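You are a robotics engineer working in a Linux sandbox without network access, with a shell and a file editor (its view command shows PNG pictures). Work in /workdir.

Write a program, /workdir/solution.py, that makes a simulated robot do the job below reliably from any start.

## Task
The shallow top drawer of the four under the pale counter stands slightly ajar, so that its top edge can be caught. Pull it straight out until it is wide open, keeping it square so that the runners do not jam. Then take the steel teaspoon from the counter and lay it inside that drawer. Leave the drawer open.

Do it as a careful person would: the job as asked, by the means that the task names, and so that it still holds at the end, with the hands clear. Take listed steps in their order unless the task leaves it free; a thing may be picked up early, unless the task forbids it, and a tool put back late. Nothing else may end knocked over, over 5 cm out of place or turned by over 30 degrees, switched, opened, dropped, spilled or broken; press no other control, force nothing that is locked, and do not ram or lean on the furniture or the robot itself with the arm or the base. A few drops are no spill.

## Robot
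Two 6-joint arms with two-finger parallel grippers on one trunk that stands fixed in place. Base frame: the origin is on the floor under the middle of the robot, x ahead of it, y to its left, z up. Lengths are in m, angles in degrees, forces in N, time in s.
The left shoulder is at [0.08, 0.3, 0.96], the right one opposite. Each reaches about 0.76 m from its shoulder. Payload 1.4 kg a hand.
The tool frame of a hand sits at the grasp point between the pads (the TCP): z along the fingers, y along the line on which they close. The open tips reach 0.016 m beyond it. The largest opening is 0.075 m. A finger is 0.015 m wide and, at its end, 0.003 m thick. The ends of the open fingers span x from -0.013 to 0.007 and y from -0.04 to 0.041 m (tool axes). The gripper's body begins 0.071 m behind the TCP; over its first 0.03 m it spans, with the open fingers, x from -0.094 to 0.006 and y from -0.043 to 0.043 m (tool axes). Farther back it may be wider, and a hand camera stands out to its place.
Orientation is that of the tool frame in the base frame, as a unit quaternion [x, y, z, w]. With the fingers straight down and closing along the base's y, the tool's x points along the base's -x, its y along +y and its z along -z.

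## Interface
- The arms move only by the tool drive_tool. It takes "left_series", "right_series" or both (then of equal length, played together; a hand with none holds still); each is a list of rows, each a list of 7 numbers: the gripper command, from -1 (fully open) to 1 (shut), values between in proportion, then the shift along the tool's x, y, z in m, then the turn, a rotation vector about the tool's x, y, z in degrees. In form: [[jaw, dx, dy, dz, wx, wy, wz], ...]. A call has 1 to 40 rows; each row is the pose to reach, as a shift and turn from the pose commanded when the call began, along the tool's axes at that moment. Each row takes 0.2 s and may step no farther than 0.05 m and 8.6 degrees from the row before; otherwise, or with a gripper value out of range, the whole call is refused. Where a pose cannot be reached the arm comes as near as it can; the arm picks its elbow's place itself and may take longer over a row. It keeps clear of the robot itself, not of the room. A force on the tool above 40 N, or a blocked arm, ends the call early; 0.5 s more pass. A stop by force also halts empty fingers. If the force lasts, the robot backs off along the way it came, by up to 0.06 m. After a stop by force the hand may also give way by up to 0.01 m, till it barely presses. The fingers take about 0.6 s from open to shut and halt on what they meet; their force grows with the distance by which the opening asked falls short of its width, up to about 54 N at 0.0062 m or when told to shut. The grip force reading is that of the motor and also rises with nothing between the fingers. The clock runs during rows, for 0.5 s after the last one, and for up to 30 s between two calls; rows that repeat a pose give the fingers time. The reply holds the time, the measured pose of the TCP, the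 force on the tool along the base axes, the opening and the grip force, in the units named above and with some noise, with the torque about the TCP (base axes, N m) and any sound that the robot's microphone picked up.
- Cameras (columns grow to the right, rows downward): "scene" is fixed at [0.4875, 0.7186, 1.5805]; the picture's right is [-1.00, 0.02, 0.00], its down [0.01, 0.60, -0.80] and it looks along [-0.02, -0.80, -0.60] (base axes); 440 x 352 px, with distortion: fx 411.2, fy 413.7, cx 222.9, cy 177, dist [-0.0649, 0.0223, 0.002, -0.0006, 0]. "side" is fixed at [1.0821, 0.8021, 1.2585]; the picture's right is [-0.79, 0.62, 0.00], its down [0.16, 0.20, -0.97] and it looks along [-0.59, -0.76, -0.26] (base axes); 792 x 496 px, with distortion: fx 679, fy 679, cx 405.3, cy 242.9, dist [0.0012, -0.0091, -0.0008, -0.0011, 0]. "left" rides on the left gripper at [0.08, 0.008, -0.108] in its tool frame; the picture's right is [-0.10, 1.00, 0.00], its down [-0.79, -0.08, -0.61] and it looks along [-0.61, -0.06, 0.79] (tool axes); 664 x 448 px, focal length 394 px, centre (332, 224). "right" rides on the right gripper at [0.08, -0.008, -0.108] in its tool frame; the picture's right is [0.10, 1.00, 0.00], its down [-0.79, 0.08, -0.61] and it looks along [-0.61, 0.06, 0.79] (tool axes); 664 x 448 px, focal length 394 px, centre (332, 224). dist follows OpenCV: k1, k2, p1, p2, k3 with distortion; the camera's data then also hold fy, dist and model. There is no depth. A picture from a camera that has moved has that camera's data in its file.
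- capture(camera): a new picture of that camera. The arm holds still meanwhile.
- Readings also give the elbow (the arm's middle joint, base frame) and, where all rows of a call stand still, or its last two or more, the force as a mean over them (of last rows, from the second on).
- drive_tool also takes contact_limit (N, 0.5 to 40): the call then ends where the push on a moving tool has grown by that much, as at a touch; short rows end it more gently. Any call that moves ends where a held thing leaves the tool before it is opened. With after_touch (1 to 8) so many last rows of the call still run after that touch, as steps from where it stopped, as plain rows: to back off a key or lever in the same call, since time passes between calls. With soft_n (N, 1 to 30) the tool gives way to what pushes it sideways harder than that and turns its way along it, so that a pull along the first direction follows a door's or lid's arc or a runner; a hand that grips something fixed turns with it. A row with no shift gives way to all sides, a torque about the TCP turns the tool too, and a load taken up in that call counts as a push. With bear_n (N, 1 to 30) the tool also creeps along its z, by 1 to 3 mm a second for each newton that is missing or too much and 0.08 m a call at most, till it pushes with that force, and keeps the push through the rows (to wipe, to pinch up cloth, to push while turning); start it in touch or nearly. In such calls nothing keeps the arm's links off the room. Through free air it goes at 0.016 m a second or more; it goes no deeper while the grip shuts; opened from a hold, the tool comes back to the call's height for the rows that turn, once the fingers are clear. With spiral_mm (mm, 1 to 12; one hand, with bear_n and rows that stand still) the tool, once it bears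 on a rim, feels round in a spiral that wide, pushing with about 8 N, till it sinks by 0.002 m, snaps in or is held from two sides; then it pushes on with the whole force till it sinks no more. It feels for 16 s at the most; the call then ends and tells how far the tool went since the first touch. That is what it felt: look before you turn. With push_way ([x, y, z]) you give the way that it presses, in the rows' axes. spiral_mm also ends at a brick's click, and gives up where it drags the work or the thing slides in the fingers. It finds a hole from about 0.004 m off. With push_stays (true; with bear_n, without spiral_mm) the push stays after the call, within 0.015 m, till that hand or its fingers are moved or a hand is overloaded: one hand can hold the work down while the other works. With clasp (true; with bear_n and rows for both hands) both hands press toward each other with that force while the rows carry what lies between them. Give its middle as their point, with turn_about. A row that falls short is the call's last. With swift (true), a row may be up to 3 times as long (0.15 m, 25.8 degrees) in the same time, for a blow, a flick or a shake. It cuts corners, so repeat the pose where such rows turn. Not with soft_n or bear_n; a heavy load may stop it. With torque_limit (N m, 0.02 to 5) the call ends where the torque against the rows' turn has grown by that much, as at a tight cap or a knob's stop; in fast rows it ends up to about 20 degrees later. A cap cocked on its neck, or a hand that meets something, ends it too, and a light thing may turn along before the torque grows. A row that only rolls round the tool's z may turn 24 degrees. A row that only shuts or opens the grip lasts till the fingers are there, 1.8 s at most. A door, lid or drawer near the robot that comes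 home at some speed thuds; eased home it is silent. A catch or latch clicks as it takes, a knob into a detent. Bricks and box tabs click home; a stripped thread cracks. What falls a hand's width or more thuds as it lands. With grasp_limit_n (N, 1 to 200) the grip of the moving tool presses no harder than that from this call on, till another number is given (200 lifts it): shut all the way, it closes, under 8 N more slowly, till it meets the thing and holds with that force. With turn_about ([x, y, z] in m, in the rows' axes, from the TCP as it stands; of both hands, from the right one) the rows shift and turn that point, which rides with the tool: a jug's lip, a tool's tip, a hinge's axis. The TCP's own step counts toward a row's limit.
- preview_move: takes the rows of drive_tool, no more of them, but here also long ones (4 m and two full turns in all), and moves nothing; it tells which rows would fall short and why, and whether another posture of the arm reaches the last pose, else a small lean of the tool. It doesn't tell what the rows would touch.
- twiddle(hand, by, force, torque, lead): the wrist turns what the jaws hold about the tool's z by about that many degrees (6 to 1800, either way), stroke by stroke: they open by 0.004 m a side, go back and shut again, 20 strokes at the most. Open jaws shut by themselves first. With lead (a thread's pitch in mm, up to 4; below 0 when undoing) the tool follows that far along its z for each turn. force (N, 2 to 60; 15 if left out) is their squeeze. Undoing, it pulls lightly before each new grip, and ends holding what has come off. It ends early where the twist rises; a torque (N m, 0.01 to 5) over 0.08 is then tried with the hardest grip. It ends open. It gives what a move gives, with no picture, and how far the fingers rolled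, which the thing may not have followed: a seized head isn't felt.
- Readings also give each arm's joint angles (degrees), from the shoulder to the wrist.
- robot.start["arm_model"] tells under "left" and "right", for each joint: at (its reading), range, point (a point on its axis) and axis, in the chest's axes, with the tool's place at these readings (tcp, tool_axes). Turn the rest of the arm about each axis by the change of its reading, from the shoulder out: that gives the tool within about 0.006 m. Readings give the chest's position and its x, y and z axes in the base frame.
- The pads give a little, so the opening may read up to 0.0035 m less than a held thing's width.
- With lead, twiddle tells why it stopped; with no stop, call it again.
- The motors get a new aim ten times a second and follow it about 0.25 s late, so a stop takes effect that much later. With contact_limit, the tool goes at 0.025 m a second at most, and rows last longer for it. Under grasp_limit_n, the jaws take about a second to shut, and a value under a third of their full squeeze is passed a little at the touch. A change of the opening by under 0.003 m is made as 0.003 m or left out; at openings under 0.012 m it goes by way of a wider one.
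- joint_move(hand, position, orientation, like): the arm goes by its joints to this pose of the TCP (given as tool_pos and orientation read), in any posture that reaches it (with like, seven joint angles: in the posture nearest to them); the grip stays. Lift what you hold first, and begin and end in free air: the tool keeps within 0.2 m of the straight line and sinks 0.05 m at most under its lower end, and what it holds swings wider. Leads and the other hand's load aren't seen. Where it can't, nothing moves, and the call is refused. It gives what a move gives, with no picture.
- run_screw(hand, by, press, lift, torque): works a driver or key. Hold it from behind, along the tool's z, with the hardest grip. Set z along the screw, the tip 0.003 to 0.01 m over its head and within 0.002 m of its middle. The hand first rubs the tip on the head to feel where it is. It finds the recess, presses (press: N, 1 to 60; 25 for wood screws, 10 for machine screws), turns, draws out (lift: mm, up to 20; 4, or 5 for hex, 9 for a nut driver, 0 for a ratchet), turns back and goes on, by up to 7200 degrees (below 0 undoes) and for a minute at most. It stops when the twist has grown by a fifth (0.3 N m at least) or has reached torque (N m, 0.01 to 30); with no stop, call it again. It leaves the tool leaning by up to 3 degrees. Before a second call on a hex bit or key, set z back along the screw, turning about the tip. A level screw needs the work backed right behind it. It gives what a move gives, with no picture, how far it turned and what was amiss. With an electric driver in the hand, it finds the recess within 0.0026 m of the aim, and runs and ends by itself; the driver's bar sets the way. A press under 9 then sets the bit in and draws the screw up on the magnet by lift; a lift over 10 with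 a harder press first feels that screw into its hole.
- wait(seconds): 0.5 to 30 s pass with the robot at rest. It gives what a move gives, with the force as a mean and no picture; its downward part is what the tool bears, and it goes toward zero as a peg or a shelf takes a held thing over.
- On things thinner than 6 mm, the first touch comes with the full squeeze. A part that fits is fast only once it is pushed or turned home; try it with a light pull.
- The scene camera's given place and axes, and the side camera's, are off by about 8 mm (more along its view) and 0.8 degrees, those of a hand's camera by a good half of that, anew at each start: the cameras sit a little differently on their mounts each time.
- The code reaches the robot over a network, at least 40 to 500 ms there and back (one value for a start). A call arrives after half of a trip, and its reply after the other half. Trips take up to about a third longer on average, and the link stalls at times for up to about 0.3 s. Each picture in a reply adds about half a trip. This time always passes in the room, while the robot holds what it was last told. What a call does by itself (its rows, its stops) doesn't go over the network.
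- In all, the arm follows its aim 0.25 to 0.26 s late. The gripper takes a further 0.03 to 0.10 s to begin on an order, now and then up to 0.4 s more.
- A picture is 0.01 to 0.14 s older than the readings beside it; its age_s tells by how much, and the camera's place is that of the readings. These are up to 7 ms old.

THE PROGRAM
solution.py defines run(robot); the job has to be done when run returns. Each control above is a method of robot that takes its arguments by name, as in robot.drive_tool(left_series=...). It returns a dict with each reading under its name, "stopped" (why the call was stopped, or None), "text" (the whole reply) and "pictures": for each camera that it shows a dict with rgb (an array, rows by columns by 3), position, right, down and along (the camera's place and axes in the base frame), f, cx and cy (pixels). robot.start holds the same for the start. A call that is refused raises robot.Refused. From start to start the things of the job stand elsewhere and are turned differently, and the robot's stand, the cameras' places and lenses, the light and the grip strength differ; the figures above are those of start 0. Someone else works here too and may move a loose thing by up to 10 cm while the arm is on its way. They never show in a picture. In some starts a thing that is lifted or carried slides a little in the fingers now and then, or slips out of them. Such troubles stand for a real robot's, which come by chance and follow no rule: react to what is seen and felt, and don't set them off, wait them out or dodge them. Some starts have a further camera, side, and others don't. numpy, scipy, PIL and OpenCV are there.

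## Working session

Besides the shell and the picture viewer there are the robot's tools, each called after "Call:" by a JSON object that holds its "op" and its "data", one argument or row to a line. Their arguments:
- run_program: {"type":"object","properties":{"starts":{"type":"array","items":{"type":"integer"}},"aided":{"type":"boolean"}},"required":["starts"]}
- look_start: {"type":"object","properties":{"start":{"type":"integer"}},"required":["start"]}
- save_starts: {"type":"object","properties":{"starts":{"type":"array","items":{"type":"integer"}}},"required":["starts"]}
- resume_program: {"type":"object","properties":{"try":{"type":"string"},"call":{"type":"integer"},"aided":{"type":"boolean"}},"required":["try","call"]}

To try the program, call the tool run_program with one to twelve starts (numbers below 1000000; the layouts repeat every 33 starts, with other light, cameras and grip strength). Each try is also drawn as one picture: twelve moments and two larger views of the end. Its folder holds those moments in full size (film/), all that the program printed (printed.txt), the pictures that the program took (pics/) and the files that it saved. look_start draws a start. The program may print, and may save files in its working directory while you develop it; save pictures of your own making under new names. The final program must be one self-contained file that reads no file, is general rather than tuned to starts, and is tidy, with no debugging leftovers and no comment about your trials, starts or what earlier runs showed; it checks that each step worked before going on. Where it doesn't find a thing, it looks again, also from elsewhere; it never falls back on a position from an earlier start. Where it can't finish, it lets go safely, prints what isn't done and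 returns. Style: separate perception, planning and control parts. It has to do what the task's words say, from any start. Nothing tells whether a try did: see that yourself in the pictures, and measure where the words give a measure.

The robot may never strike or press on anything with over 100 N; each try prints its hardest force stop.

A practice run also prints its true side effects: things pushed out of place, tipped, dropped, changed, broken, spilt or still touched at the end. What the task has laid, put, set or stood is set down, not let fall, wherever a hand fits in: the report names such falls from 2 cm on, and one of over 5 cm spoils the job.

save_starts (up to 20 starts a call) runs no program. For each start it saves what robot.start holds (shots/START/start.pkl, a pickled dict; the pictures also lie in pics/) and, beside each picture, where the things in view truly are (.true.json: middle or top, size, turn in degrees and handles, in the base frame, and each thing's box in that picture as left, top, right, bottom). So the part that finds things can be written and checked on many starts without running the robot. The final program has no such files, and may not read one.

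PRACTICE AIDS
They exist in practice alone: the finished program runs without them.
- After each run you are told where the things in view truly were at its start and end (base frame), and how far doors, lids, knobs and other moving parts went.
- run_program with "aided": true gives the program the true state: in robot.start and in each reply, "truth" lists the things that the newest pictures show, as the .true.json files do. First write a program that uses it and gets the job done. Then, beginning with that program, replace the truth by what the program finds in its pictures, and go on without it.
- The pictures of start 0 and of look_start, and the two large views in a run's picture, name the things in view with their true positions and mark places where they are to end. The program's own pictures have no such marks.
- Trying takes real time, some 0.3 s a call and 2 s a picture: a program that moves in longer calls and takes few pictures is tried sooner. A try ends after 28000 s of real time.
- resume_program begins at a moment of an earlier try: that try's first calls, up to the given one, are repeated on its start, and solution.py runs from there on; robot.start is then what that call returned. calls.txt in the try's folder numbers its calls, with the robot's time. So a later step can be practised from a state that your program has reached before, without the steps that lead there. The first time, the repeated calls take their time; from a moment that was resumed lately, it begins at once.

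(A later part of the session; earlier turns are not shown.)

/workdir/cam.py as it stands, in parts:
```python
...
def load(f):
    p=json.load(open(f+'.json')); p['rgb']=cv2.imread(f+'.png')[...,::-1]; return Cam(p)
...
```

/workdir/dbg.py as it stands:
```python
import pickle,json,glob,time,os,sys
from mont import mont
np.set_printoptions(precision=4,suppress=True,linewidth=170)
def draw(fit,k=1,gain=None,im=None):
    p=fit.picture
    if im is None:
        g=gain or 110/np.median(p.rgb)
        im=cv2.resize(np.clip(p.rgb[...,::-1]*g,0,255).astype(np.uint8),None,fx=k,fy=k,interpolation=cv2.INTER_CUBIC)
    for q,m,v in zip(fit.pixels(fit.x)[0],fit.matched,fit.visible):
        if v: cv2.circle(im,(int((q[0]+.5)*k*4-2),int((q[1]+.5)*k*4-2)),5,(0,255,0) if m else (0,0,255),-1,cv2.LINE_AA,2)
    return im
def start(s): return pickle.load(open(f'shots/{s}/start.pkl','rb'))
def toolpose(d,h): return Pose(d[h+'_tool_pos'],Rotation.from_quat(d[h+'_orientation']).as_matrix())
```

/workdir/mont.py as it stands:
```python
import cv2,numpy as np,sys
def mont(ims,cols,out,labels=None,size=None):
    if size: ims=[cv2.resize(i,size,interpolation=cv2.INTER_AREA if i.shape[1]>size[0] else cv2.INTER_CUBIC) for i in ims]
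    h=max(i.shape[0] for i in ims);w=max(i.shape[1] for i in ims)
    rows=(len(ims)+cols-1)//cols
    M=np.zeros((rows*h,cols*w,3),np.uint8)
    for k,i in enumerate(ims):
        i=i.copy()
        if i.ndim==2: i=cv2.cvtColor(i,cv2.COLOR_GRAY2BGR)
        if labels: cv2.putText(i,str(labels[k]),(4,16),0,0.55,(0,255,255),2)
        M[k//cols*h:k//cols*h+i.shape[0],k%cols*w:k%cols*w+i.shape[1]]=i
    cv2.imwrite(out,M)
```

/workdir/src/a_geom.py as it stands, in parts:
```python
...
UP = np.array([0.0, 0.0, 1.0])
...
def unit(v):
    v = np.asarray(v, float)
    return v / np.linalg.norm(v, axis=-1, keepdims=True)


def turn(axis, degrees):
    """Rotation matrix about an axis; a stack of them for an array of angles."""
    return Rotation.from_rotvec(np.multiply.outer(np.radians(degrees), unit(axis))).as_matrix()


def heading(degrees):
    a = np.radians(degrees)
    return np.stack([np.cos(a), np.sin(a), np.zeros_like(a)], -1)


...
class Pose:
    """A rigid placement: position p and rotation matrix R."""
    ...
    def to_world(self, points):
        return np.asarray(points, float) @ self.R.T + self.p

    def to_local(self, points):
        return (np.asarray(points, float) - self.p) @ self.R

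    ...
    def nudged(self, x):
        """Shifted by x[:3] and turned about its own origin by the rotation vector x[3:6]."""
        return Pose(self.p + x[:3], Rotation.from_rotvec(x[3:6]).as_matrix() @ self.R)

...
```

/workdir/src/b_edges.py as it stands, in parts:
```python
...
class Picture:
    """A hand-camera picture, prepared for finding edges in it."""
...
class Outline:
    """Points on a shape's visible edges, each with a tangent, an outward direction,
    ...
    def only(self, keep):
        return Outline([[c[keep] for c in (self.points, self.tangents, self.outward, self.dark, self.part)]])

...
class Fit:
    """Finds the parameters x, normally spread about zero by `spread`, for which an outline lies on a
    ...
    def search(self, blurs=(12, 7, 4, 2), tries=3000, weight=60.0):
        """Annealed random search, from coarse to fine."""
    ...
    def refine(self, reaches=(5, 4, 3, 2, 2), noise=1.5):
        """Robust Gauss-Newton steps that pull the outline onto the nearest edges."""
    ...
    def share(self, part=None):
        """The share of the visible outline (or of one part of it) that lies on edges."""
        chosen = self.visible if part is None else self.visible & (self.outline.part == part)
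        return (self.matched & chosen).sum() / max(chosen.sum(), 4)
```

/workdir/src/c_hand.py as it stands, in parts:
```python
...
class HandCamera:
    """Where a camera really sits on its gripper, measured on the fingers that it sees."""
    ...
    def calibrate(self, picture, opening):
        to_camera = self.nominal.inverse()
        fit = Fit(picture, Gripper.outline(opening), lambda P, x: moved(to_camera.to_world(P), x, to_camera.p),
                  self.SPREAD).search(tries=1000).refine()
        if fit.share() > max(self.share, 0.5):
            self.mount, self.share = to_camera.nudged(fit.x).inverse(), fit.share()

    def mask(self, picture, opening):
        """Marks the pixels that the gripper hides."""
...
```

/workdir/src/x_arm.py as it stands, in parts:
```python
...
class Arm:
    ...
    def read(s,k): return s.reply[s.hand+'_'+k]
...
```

View /workdir/v/a.png

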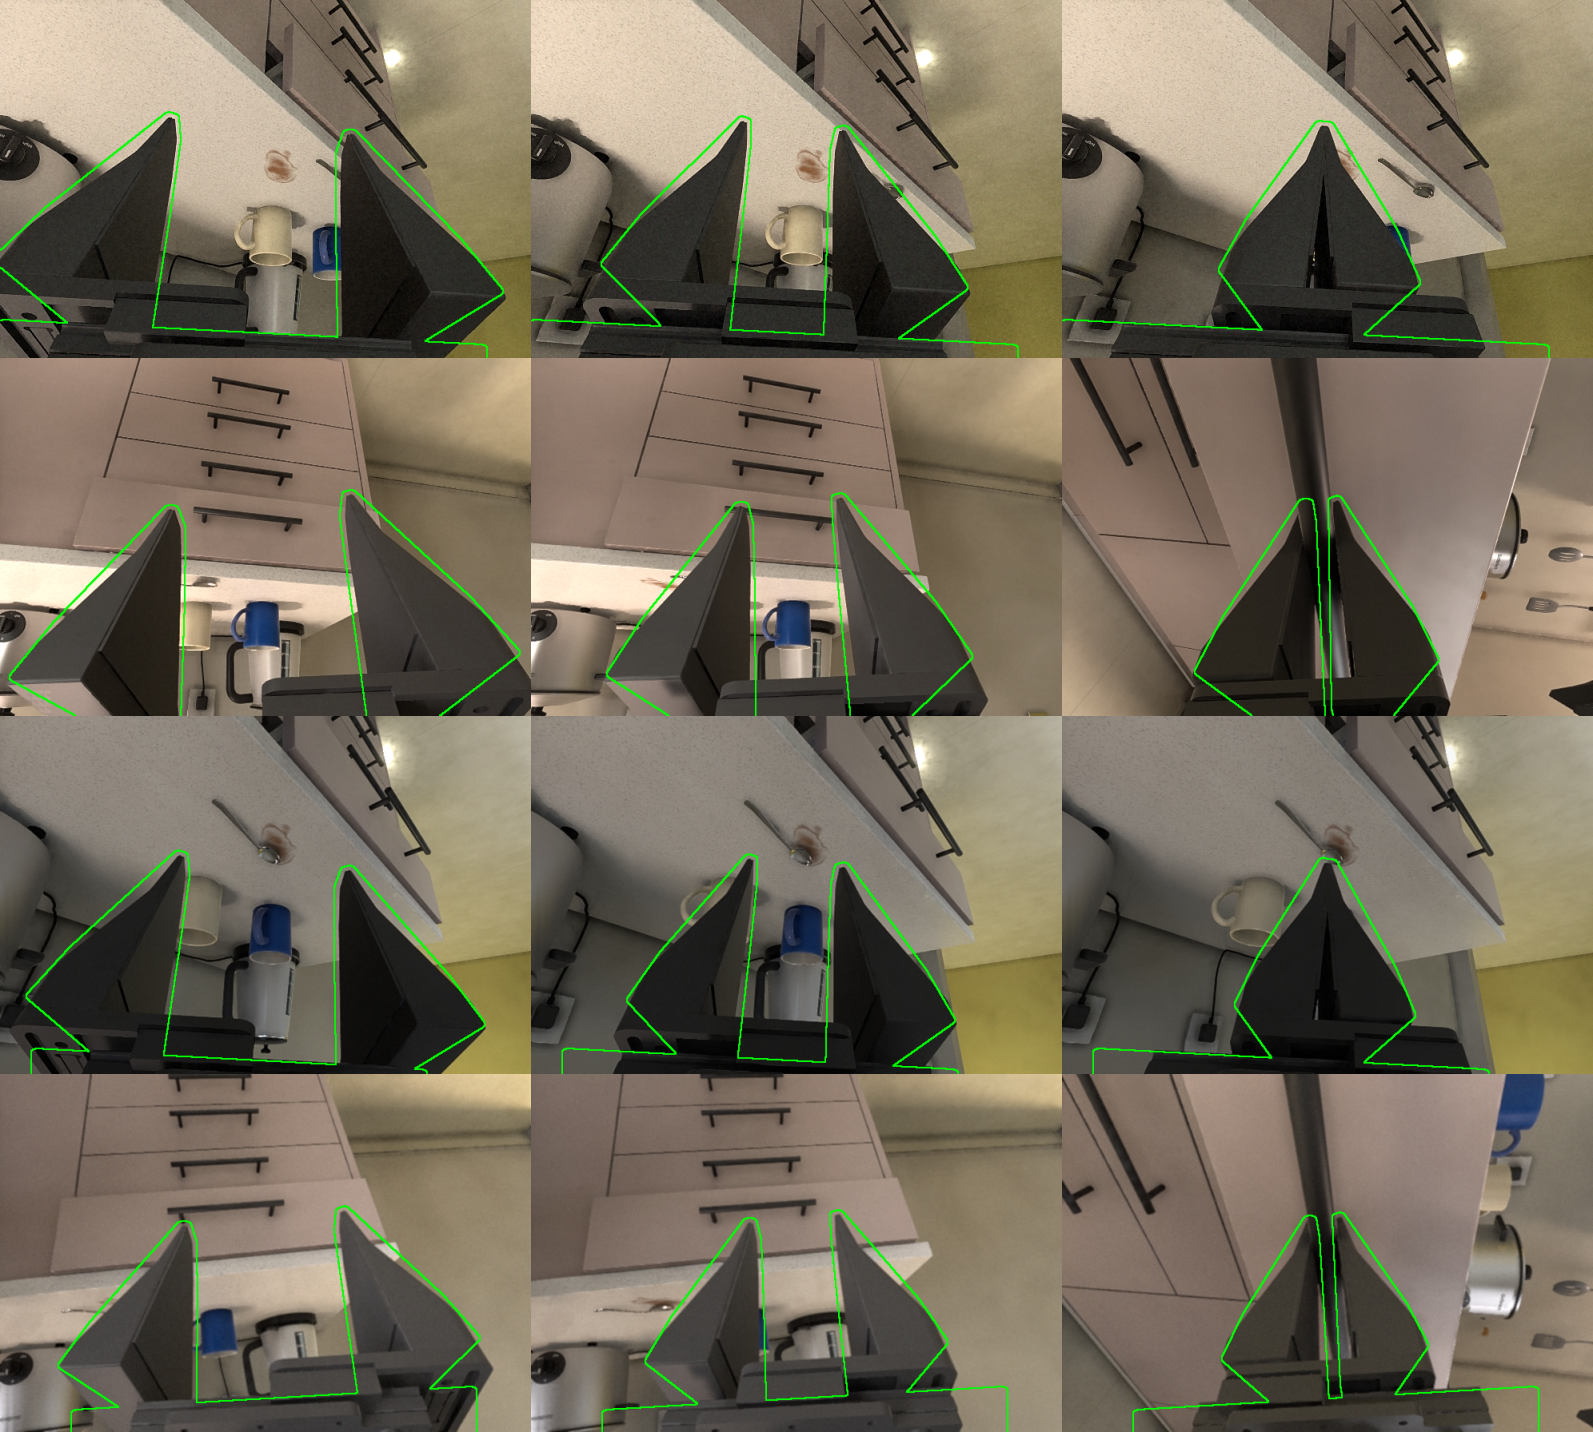

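```bash
cd /workdir; sed -i 's/RAIL = np.array(.*/RAIL = np.array([[0.003, -0.1, -0.059], [0.003, 0.1, -0.059]])/' src/c_hand.py
cat > src/d_cabinet.py <<'EOF'


class Cabinet:
    """The shape of the drawer unit. Its frame lies on the floor under the counter's edge, in the middle
    of the drawers: x is the way they slide out, y runs along the counter, z is up."""

    TOP, SLAB_BOTTOM, FREE_END, DEPTH = 0.910, 0.882, -0.315, 0.6
    BAR_HEIGHTS, BAR_HALF, BAR_RADIUS, POST = (0.805, 0.658, 0.510, 0.383), 0.102, 0.006, 0.081
    FACE, FRONT_BACK, FRONT_HALF, FRONT_BOTTOM, FRONT_TOP = -0.039, -0.057, 0.292, 0.734, 0.877
    GAPS = (0.584, 0.436)
    INNER_FRONT, INNER_HALF, WALL, WALL_TOP, FLOOR = -0.066, 0.247, 0.012, 0.847, 0.768
    TRAVEL = 0.475

    @classmethod
    def boxes(cls, opening):
        """Solid parts as (low corner, high corner)."""
        outer = cls.INNER_HALF + cls.WALL
        inner_front = opening + cls.INNER_FRONT
        return np.array([
            [[-cls.DEPTH, cls.FREE_END, cls.SLAB_BOTTOM], [0.0, 1.2, cls.TOP]],
            [[-cls.DEPTH, -cls.FRONT_HALF, 0.0], [cls.FACE, 1.2, cls.FRONT_BOTTOM]],
            [[-cls.DEPTH, cls.FRONT_HALF, 0.0], [cls.FACE, 1.2, cls.SLAB_BOTTOM]],
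            [[opening + cls.FRONT_BACK, -cls.FRONT_HALF, cls.FRONT_BOTTOM],
             [opening + cls.FACE, cls.FRONT_HALF, cls.FRONT_TOP]],
            [[-cls.DEPTH, -outer, cls.FLOOR - cls.WALL], [inner_front, outer, cls.FLOOR]],
            [[-cls.DEPTH, -outer, cls.FLOOR], [inner_front, -cls.INNER_HALF, cls.WALL_TOP]],
            [[-cls.DEPTH, cls.INNER_HALF, cls.FLOOR], [inner_front, outer, cls.WALL_TOP]]])

    @classmethod
    def hides(cls, points, eye, opening):
        """Which points cannot be seen from the eye."""
        low, high = (cls.boxes(opening) + [[0.001], [-0.001]]).transpose(1, 0, 2)
        way = (eye - points)[:, None] + 1e-12
        a, b = (low - points[:, None]) / way, (high - points[:, None]) / way
        enter, leave = np.minimum(a, b).max(2).clip(0), np.maximum(a, b).min(2).clip(max=1)
        return (enter < leave).any(1)

    @staticmethod
    def rod(a, b, radius, count, eye, part):
        """Both flanks of a dark rod."""
        a, b = np.array(a, float), np.array(b, float)
        side = unit(np.cross(b - a, a - eye))
        return [Outline.line(a + s * radius * side, b + s * radius * side, count, s * side, True, part) for s in (-1, 1)]

    @classmethod
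    def handle(cls, x, z, count, eye, part):
        rows = cls.rod([x, -cls.BAR_HALF, z], [x, cls.BAR_HALF, z], cls.BAR_RADIUS, count, eye, part)
        side = unit(np.cross([0, 1, 0], [x, 0, z] - eye))
        for s in (-1, 1):
            end = np.array([x, s * cls.BAR_HALF, z])
            beyond = unit(np.cross(side, [0, 1, 0]))
            end = end + cls.BAR_RADIUS * beyond * np.sign(s * (beyond @ (end - eye)) * (eye - end)[1])
            rows.append(Outline.line(end - 0.002 * side, end + 0.002 * side, 2, [0, s, 0], True, part))
            rows += cls.rod([x + cls.FACE, s * cls.POST, z], [x - 0.012, s * cls.POST, z], 0.0045, 2, eye, part)
        return rows

    @classmethod
    def outline(cls, eye, opening):
        """What is seen from the eye. The parts "handle", "front" and "box" move with the drawer."""
        line, half = Outline.line, cls.FRONT_HALF
        rows = cls.handle(opening, cls.BAR_HEIGHTS[0], 16, eye, "handle")
        for z in cls.BAR_HEIGHTS[1:]:
            rows += cls.handle(0.0, z, 8, eye, "lower")
        for z in cls.GAPS:
            rows += cls.rod([cls.FACE, -half, z], [cls.FACE, half, z], 0.002, 8, eye, "gap")
        rows += cls.rod([cls.FACE, half + 0.002, 0.3], [cls.FACE, half + 0.002, 0.73], 0.002, 8, eye, "gap")
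        for z in (cls.TOP, cls.SLAB_BOTTOM):
            rows.append(line([0, cls.FREE_END, z], [0, 0.6, z], 40, part="slab"))
        rows.append(line([0, cls.FREE_END, cls.TOP], [-0.4, cls.FREE_END, cls.TOP], 12, part="slab"))
        face, back = opening + cls.FACE, opening + cls.FRONT_BACK
        for x, z in ((face, cls.FRONT_TOP), (face, cls.FRONT_BOTTOM), (back, cls.FRONT_TOP)):
            rows.append(line([x, -half, z], [x, half, z], 20, part="front"))
        for s in (-1, 1):
            rows.append(line([face, s * half, cls.FRONT_BOTTOM], [face, s * half, cls.FRONT_TOP], 6, [0, s, 0], part="front"))
            for y in (cls.INNER_HALF, cls.INNER_HALF + cls.WALL):
                rows.append(line([-0.1, s * y, cls.WALL_TOP], [back, s * y, cls.WALL_TOP], 12, part="wall"))
            rows.append(line([-0.1, s * cls.INNER_HALF, cls.FLOOR], [back, s * cls.INNER_HALF, cls.FLOOR], 12, part="wall"))
        outline = Outline(rows)
        return outline.only(~cls.hides(outline.points, eye, opening))
EOF
cat > t7.py <<'EOF'
for f in ('src/a_geom.py','src/b_edges.py','src/c_hand.py','src/d_cabinet.py','dbg.py'): exec(open(f).read())
s=int(sys.argv[1])
ims=[];OUT=[]
L=pickle.load(open(f'runs/005_start{s}/log.pkl','rb'))
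d=start(s)
dr=[t for t in json.load(open(f'shots/{s}/pics/000_scene.true.json'))['things'] if t['name']=='top tea counter drawer'][0]
h0=np.array(dr['handles'][0]);U=heading(135.)
C=Pose((h0-U*.05)*[1,1,0],turn(UP,135))
cams={};op=.05;prev={}
for i,l in enumerate(L):
    if l['tag'] in('scene','side','r_grip','l_grip'): continue
    p=Picture(l['pic']);h=l['hand'];T=Pose(*l['tool'])
    if h not in cams:
        cams[h]=HandCamera(p,T); cams[h].calibrate(p,l['opening'])
    cams[h].mask(p,l['opening'])
    t=[t for t in l['truth'] if t['name']=='top tea counter drawer']
    if t: op=t[0]['now']
    M=cams[h].mount
    x0=prev.get(h,np.zeros(6))
    eye=C.to_local((T.nudged(x0)@M).p)
    o=Cabinet.outline(eye,op)
    def place(P,xs):
        R=Rotation.from_rotvec(xs[:,3:6]).as_matrix()@T.R
        return M.to_local((C.to_world(P)-T.p-xs[:,None,:3])@R)
    f=Fit(p,o,place,[.008,.008,.008,.05,.05,.05]).search().refine()
    f.outline=Cabinet.outline(C.to_local((T.nudged(f.x)@M).p),op); f.refine((3,2,2))
    if f.share()>.5: prev[h]=f.x
    sd=np.sqrt(np.diag(f.covariance))
    print(i,h[0],l['tag'].ljust(8),(f.x[:3]*1e3).round(1),np.degrees(f.x[3:]).round(1),'tool',np.degrees(T.R.T@f.x[3:]).round(1),'sd',(sd[:3]*1e3).round(1),np.degrees(sd[3:]).round(1),round(f.share(),2),np.round(l['q']))
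    ims.append(draw(f)); OUT.append((h,l['tag'],np.array(l['q']),T.p,T.R,f.x,f.covariance,f.share()))
pickle.dump(OUT,open(f'err{s}.pkl','wb'))
mont(ims[:12],3,f'v/a{s}.png',size=(598,403));mont(ims[12:],3,f'v/b{s}.png',size=(598,403))
EOF
(python t7.py 5 > o5.txt &  python t7.py 12 > o12.txt; wait; python t7.py 31 > o31.txt); cat o5.txt o12.txt o31.txt
```

```text
0 r r0       [-5.  -5.2 -1.2] [-0.8  4.8 -2.8] tool [1.9 4.8 2.2] sd [1.9 1.3 1.9] [0.1 0.1 0.1] 0.91 [12. -5.  0. 76. 84. 95. 12.]
4 r r_stack  [ -0.2 -13.5  -2. ] [-3.6  3.4 -3. ] tool [4.2 3.7 1.3] sd [1.1 1.8 1. ] [0.1 0.1 0.2] 0.93 [ 44.  14.   0.  71.  74. 106.  35.]
5 r r_stack  [  1.9 -11.4  -3.9] [-3.8  3.2 -2.7] tool [5.  2.5 0.7] sd [0.9 2.  0.8] [0.1 0.1 0.2] 0.91 [ 43.  40.   0.  46.  78. 110.  50.]
6 r r_stack  [  1.  -15.1  -2.2] [-3.8  3.  -2.8] tool [0.7 5.4 0.9] sd [1.7 2.  0.9] [0.2 0.1 0.2] 0.87 [ 48.  39.   0.  50.  75. 109.  -4.]
7 r r_stack  [  1.5 -14.5  -8.8] [-3.7  3.7 -2.6] tool [ 5.7 -0.9  0.8] sd [0.9 1.6 0.6] [0.1 0.1 0.2] 0.93 [ 42.  23.   0.  74.  64. 106.  88.]
8 r r_stack  [ -3.9 -11.   -9.8] [-2.9  4.7 -2.6] tool [4.3 3.8 2.2] sd [1.2 1.3 0.6] [0.1 0.1 0.2] 0.94 [32. 41.  0. 55. 54. 92. 35.]
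9 r r_stack  [  1.7 -15.2 -12. ] [-2.9  3.4 -2.6] tool [ 3.9  3.4 -0.1] sd [0.8 1.5 0.6] [0.1 0.1 0.2] 0.92 [ 44.  27.   0.  84.  35. 119.  35.]
10 r r_stack  [ -0.6 -12.8  -3.2] [-3.7  3.2 -2.7] tool [4.2 3.6 1. ] sd [1.1 1.9 1. ] [0.1 0.1 0.2] 0.91 [ 44.  16.   0.  72.  73. 106.  36.]
11 l survey   [-7.2  5.3  1.4] [-1.   2.7  1.3] tool [ 1.3  1.9 -2.2] sd [1.6 2.  0.8] [0.1 0.1 0.2] 0.97 [  8.  -2.   0.  93.  64.  80. -20.]
15 l far      [  2.1   5.6 -11.6] [-0.   3.9 -0.1] tool [ 2.8 -0.6 -2.7] sd [1.  0.9 0.4] [0.1 0.1 0.2] 0.9 [ 15.  49.   0. 125. -71.  60. -97.]
16 l mid      [  3.3   6.1 -11.7] [ 0.1  3.9 -0.2] tool [ 2.8 -0.7 -2.6] sd [0.9 1.  0.3] [0.1 0.1 0.2] 0.81 [ 19.  58.   0. 110. -65.  64. -96.]
17 l near     [  2.7   4.  -11. ] [0.8 3.9 0.1] tool [ 3.3 -0.4 -2.2] sd [0.9 1.  0.3] [0.2 0.1 0.2] 0.71 [ 22.  64.   0.  95. -56.  67. -95.]
18 l at       [  5.    7.4 -13.5] [ 0.3  3.8 -0.6] tool [ 2.9 -1.1 -2.3] sd [1.  1.  0.1] [0.1 0.1 0.2] 0.65 [ 24.  72.   0.  77. -46.  69. -95.]
19 l pull     [  0.5   0.7 -10.6] [-0.3  3.7  0.1] tool [ 2.4 -0.6 -2.8] sd [2.1 1.9 0.2] [0.1 0.2 0.3] 0.89 [   6.   54.    0.  140.  -89.   54. -102.]
20 l back     [  2.2   1.7 -11.1] [-0.6  3.8 -0. ] tool [ 2.3 -0.8 -3. ] sd [2.4 2.5 0.2] [0.1 0.2 0.3] 0.86 [   6.   54.    0.  140.  -89.   54. -102.]
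21 l above    [ 2.6  3.3 -9.2] [-0.8  3.8  0.1] tool [ 2.2 -0.7 -3.1] sd [2.3 2.  0.6] [0.1 0.2 0.4] 0.91 [   6.   18.    0.  144.  -58.   54. -102.]
22 l down     [-2.6  5.5 -0.7] [0.2 2.6 1.1] tool [ 2.  -1.1 -1.7] sd [1.1 1.1 0.8] [0.2 0.4 0.1] 0.77 [  19.   35.    0.   90.   36.   81. -115.]
23 l edge     [-4.3  4.  -1.2] [0.6 2.4 1.1] tool [ 2.1 -0.8 -1.5] sd [3.1 3.1 0.8] [0.3 0.5 0.1] 0.83 [  19.   35.    0.   90.   36.   81. -116.]
24 l pull2    [-3.6  1.9 -1.3] [0.4 2.2 0.8] tool [ 1.9 -0.9 -1.2] sd [3.1 3.1 0.7] [0.3 0.5 0.2] 0.82 [  16.   27.    0.  104.   28.   80. -118.]
25 l up       [ 0.   7.7 -2.1] [-0.4  3.   1.1] tool [ 1.8 -1.9 -1.9] sd [0.8 0.7 0.6] [0.2 0.4 0.1] 0.81 [  15.   22.    0.  111.   25.   81. -120.]
28 r r_over   [-4.6  0.6 -5.1] [ 0.7  5.3 -2.7] tool [0.8 5.3 2.7] sd [4.  1.3 5.2] [0.3 0.2 0.2] 0.96 [ -1. -10.   0.  83.  78.  89.  -1.]
29 r r_over   [-4.9  1.6 -5.5] [ 0.5  5.1 -2.7] tool [0.9 5.1 2.6] sd [4.1 1.6 5.4] [0.4 0.3 0.2] 0.96 [ -1. -10.   0.  83.  78.  89.  -1.]
30 r r_over   [-4.6  1.3 -5.6] [ 0.6  5.2 -2.7] tool [0.8 5.2 2.7] sd [4.1 1.5 5.4] [0.3 0.3 0.2] 0.93 [ -1. -10.   0.  83.  78.  89.  -1.]
31 r spoon    [-8.3  9.5 -0.9] [ 2.6 -0.3  1. ] tool [-2.6 -1.   0.4] sd [5.2 5.6 4.5] [0.6 0.3 0.4] 0.54 [17. 52.  0. 34. 64. 90.  0.]
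32 r spoon    [-4.   6.7 -3.7] [4.3 0.3 1.9] tool [-4.5 -1.   0.7] sd [4.4 4.9 2.8] [0.5 0.3 0.3] 0.49 [17. 48.  0. 50. 49. 90.  0.]
0 r r0       [-5.8 -4.1  4. ] [-0.1  1.9 -0.4] tool [0.3 1.9 0.3] sd [1.8 1.5 2.2] [0.2 0.1 0.1] 0.88 [12. -4.  0. 76. 84. 95. 11.]
4 r r_stack  [-3.7 -5.8  2.5] [-1.7  1.8 -0.5] tool [ 1.6  2.  -0.1] sd [1.  1.8 1.2] [0.2 0.1 0.2] 0.89 [ 43.  15.   0.  71.  74. 105.  35.]
5 r r_stack  [-3.  -5.1 -1. ] [-1.9  1.8 -0.2] tool [ 2.   1.4 -0.7] sd [0.8 1.5 0.7] [0.2 0.1 0.2] 0.83 [ 43.  40.   0.  44.  79. 110.  50.]
6 r r_stack  [-1.9 -9.2  0.1] [-1.8  1.8 -0.5] tool [-0.1  2.6 -0.3] sd [1.1 1.2 1. ] [0.1 0.1 0.2] 0.84 [ 48.  39.   0.  51.  75. 109.  -3.]
7 r r_stack  [-1.9 -6.1 -3.5] [-1.8  1.9 -0.1] tool [ 2.5  0.  -0.7] sd [0.6 1.3 0.5] [0.1 0.1 0.1] 0.91 [ 42.  23.   0.  74.  64. 106.  88.]
8 r r_stack  [-3.2 -5.9 -2.5] [-1.4  2.1 -0.3] tool [1.7 1.9 0.1] sd [0.7 0.9 0.7] [0.2 0.1 0.2] 0.84 [32. 41.  0. 54. 55. 91. 36.]
9 r r_stack  [-2.  -7.3 -5.3] [-1.8  1.9 -0.3] tool [ 1.6  1.9 -1. ] sd [0.8 1.  0.6] [0.2 0.1 0.2] 0.83 [ 44.  26.   0.  85.  34. 119.  35.]
10 r r_stack  [-4.6 -5.3  1.1] [-1.8  1.7 -0.3] tool [ 1.6  1.9 -0.4] sd [1.  1.7 1.1] [0.2 0.1 0.2] 0.91 [ 44.  16.   0.  71.  73. 106.  35.]
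11 l survey   [-1.4  2.6 10.3] [ 5.  -3.8 -4.9] tool [-3.3 -0.8  7.2] sd [1.7 1.9 0.8] [0.1 0.1 0.2] 0.88 [  8.  -3.   0.  93.  64.  80. -19.]
15 l far      [-1.3  3.  10.2] [ 5.  -3.8 -4.9] tool [-3.2 -0.8  7.2] sd [1.8 1.9 0.9] [0.1 0.1 0.2] 0.88 [  8.  -3.   0.  93.  64.  80. -19.]
16 l mid      [-4.8 -5.2 13.7] [ 4.4 -5.3 -0. ] tool [-0.6  1.4  6.7] sd [1.8 1.8 0.4] [0.2 0.2 0.4] 0.61 [ 23.  51.   0. 128. -76.  68. -95.]
17 l near     [-5.4 -3.  13.4] [ 4.2 -5.   0.3] tool [-0.5  1.6  6.3] sd [1.3 1.2 0.3] [0.2 0.2 0.4] 0.59 [ 24.  58.   0. 114. -70.  70. -95.]
18 l at       [-3.8 -0.5 11.3] [ 3.9 -4.7  0. ] tool [-0.6  1.3  5.9] sd [0.8 0.7 0.2] [0.2 0.2 0.3] 0.61 [ 27.  64.   0. 100. -62.  72. -94.]
19 l pull     [-6.8 -4.5 13.2] [ 4.7 -5.7  0.2] tool [-0.9  1.9  7.1] sd [1.7 1.6 0.2] [0.1 0.2 0.3] 0.67 [ 19.  56.   0. 136. -87.  65. -90.]
20 l back     [-2.2 -0.3 13.6] [ 4.3 -5.1 -0.4] tool [-0.7  1.2  6.5] sd [2.  1.8 0.2] [0.2 0.2 0.4] 0.62 [ 19.  56.   0. 137. -87.  65. -92.]
21 l above    [ 8.7 -4.6  7.9] [ 0.5 -1.3 -5.4] tool [-0.6 -0.8  5.5] sd [1.7 1.7 0.6] [0.3 0.4 0.2] 0.56 [  27.   37.    0.   70.   53.   84. -106.]
22 l down     [ 6.3 -5.4  3.9] [ 0.1  0.6 -4.5] tool [ 0.5 -1.9  4.2] sd [1.  0.9 0.5] [0.2 0.4 0.2] 0.51 [  27.   42.    0.   78.   41.   84. -107.]
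23 l edge     [ 9.7 -3.2  6.1] [ 1.6 -2.5 -5.3] tool [-0.9  1.1  5.9] sd [4.6 4.5 1.4] [0.7 0.9 0.4] 0.47 [  28.   42.    0.   78.   43.   86. -101.]
24 l pull2    [ 7.6 -7.5  3.9] [-0.  -0.  -3.9] tool [-0.  -0.6  3.8] sd [5.3 5.3 1.7] [0.6 0.8 0.4] 0.38 [  23.   26.    0.  102.   43.   87. -105.]
25 l up       [ 7.4 -0.5  1.6] [-1.3 -0.  -3.5] tool [-0.8 -1.5  3.4] sd [2.  2.2 2.9] [0.4 0.6 0.2] 0.32 [  17.   10.    0.  107.   55.   88. -110.]
28 r r_over   [-2.3  0.1 -2.4] [ 0.5  1.7 -0.2] tool [-0.3  1.7  0.4] sd [3.4 1.3 6. ] [0.3 0.3 0.2] 0.9 [ -1. -11.   0.  83.  78.  89.   0.]
29 r r_over   [-2.3  0.1 -2.4] [ 0.5  1.7 -0.2] tool [-0.3  1.7  0.4] sd [3.5 1.4 6. ] [0.3 0.3 0.2] 0.89 [ -1. -11.   0.  83.  78.  89.   0.]
30 r r_over   [-2.4  0.1 -2.2] [ 0.5  1.7 -0.2] tool [-0.3  1.7  0.4] sd [3.4 1.4 6. ] [0.3 0.3 0.2] 0.92 [ -1. -11.   0.  83.  78.  89.   0.]
31 r spoon    [-1.9 -2.4 -0.1] [ 0.3  2.  -0.5] tool [-0.2  1.9  0.6] sd [3.  1.1 6.2] [0.3 0.3 0.2] 0.9 [ 4.  2.  0. 85. 68. 90.  0.]
32 r spoon    [-2.  -3.5  0.8] [ 0.3  2.1 -0.4] tool [-0.2  2.1  0.6] sd [2.8 1.4 5.9] [0.4 0.4 0.1] 0.93 [ 4. 12.  0. 86. 57. 90.  0.]
33 r spoon    [ 0.9 -1.4  0.1] [-0.   2.2 -0.4] tool [0.  2.2 0.4] sd [4.3 4.6 6.7] [0.6 0.4 0.1] 0.88 [ 5. 14.  0. 93. 42. 90. -0.]
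34 r spoon    [-0.5 -2.   0.8] [ 0.   2.2 -0.3] tool [0.  2.2 0.4] sd [4.2 4.4 5.3] [0.5 0.3 0.1] 0.88 [  4.  14.   0. 102.  30.  90.  -0.]
0 r r0       [-5.6 -1.2  5.9] [ 1.6  0.4 -2.3] tool [-0.4  0.4  2.8] sd [2.5 1.6 2. ] [0.1 0.1 0.1] 0.81 [12. -4.  0. 75. 84. 95. 11.]
4 r r_stack  [-5.5 -1.6  4. ] [ 0.8  0.7 -2.4] tool [0.2 0.6 2.6] sd [1.2 2.  1. ] [0.1 0.1 0.2] 0.88 [ 43.  15.   0.  72.  73. 105.  36.]
5 r r_stack  [-4.7  0.3  2.7] [ 0.8  0.3 -2.1] tool [0.2 0.4 2.2] sd [1.1 2.4 0.7] [0.1 0.1 0.2] 0.87 [ 43.  41.   0.  43.  80. 110.  50.]
6 r r_stack  [-4.8 -4.6  1.1] [ 0.8  0.6 -2.4] tool [-0.3  0.6  2.5] sd [1.6 2.4 1. ] [0.2 0.1 0.3] 0.9 [ 48.  38.   0.  52.  74. 109.  -4.]
7 r r_stack  [-3.9 -0.8  2.2] [ 0.8  0.5 -2.1] tool [0.5 0.2 2.2] sd [0.8 2.1 0.7] [0.1 0.1 0.2] 0.88 [ 42.  23.   0.  74.  64. 106.  88.]
8 r r_stack  [-5.  -0.8  2.1] [ 0.8  1.  -2.4] tool [0.4 0.4 2.7] sd [1.2 1.9 0.8] [0.2 0.1 0.2] 0.86 [32. 40.  0. 56. 54. 91. 35.]
9 r r_stack  [-4.5 -3.6 -0.6] [ 1.5  0.7 -1.7] tool [0.1 0.7 2.2] sd [1.3 2.2 0.8] [0.2 0.1 0.3] 0.89 [ 44.  27.   0.  84.  34. 119.  35.]
10 r r_stack  [-5.8 -1.5  3. ] [ 0.9  0.5 -2.2] tool [0.1 0.5 2.4] sd [1.2 2.  0.9] [0.1 0.1 0.2] 0.85 [ 44.  16.   0.  71.  73. 106.  36.]
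11 l survey   [-6.3  1.2  8. ] [-0.7 -1.2  0.2] tool [-0.1 -1.4 -0.2] sd [1.9 2.7 1. ] [0.1 0.1 0.2] 0.97 [  8.  -2.   0.  92.  65.  79. -19.]
15 l far      [-9.   3.7  7.7] [ 0.4 -0.8  0. ] tool [-0.2  0.2  0.8] sd [1.3 1.  0.4] [0.1 0.1 0.2] 0.88 [ 12.  56.   0. 104. -57.  58. -97.]
16 l mid      [-8.7  6.   7.2] [ 0.4 -0.9 -0.2] tool [-0.3 -0.   1. ] sd [0.9 0.8 0.3] [0.1 0.1 0.2] 0.88 [ 16.  65.   0.  88. -51.  62. -97.]
17 l near     [-7.5  6.8  5.7] [ 0.4 -0.9 -0.4] tool [-0.4 -0.2  1. ] sd [0.7 0.8 0.2] [0.1 0.1 0.2] 0.82 [ 19.  75.   0.  69. -41.  64. -96.]
18 l at       [-6.4  5.9  4.6] [ 0.5 -0.8 -0.4] tool [-0.2 -0.2  1. ] sd [0.8 0.8 0.1] [0.1 0.1 0.2] 0.77 [ 20.  90.   0.  38. -24.  66. -95.]
19 l pull     [-8.7  2.7  8. ] [ 0.3 -0.8 -0.4] tool [-0.4 -0.3  0.8] sd [1.9 1.8 0.2] [0.1 0.1 0.3] 0.89 [  5.  58.   0. 122. -74.  52. -99.]
20 l back     [-8.9  1.9  8.4] [ 0.3 -0.8 -0.4] tool [-0.4 -0.2  0.8] sd [0.9 1.5 0.2] [0.1 0.1 0.2] 0.85 [   1.   55.    0.  130.  -76.   48. -102.]
21 l above    [-8.4  1.   8. ] [-0.2 -1.3 -0.5] tool [-1.  -0.3  0.9] sd [0.8 0.9 0.6] [0.1 0.1 0.2] 0.91 [   0.   24.    0.  136.  -51.   48. -102.]
22 l down     [0.8 3.7 7.3] [-0.5 -1.1  0.1] tool [-1.1  0.4  0. ] sd [0.7 0.7 0.7] [0.1 0.3 0.1] 0.98 [  16.   51.    0.   62.   48.   80. -118.]
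23 l edge     [-2.5  0.6  7.3] [ 0.  -1.5  0.2] tool [-1.   1.1  0.2] sd [3.1 3.2 0.8] [0.3 0.5 0.2] 0.9 [  16.   51.    0.   62.   49.   81. -117.]
24 l pull2    [-2.  -0.3  6.3] [-0.2 -1.2  0.1] tool [-0.9  0.7  0.1] sd [3.5 3.6 0.9] [0.3 0.6 0.2] 0.87 [  16.   48.    0.   67.   47.   81. -118.]
25 l up       [-2.3 -0.2  2.4] [-1.  -1.   0.1] tool [-1.4 -0.  -0.2] sd [1.1 0.9 1.1] [0.2 0.3 0.1] 0.85 [  14.   41.    0.   64.   58.   81. -118.]
28 r r_over   [-0.5 -0.6  1.9] [ 2.   0.4 -2. ] tool [-0.7  0.4  2.8] sd [4.8 1.7 4.4] [0.3 0.2 0.2] 0.87 [ -0. -11.   0.  84.  77.  90.   1.]
29 r r_over   [-0.4 -0.5  1.7] [ 2.   0.4 -2. ] tool [-0.7  0.4  2.7] sd [4.8 1.7 4.4] [0.3 0.2 0.2] 0.85 [ -0. -11.   0.  84.  77.  90.   1.]
30 r r_over   [-0.  -0.7  1.5] [ 2.   0.4 -2. ] tool [-0.7  0.4  2.8] sd [4.8 1.7 4.4] [0.3 0.2 0.2] 0.86 [ -0. -11.   0.  84.  77.  90.   1.]
31 r spoon    [-0.3 -2.6  1.7] [ 1.6  0.6 -2.3] tool [-0.5  0.3  2.8] sd [3.5 1.4 5.5] [0.4 0.3 0.4] 0.84 [ 8. 33.  0. 44. 78. 90. -0.]
32 r spoon    [-0.2 -3.   2. ] [ 1.6  0.5 -2.4] tool [-0.6  0.3  2.8] sd [3.4 0.9 5.5] [0.4 0.3 0.4] 0.75 [ 8. 49.  0. 30. 77. 90. -0.]
33 r spoon    [ 0.3 -1.1 -2.8] [ 0.6 -1.  -1.9] tool [ 0.5 -1.1  1.9] sd [3.2 0.8 3.8] [0.4 0.3 0.2] 0.72 [ 8. 48.  0. 44. 59. 90. -0.]
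34 r spoon    [ 2.1  0.4 -1.5] [ 1.  -0.3 -1.9] tool [ 0.3 -0.5  2.1] sd [2.5 0.7 2.6] [0.3 0.3 0.2] 0.79 [ 9. 41.  0. 60. 44. 90.  0.]
```

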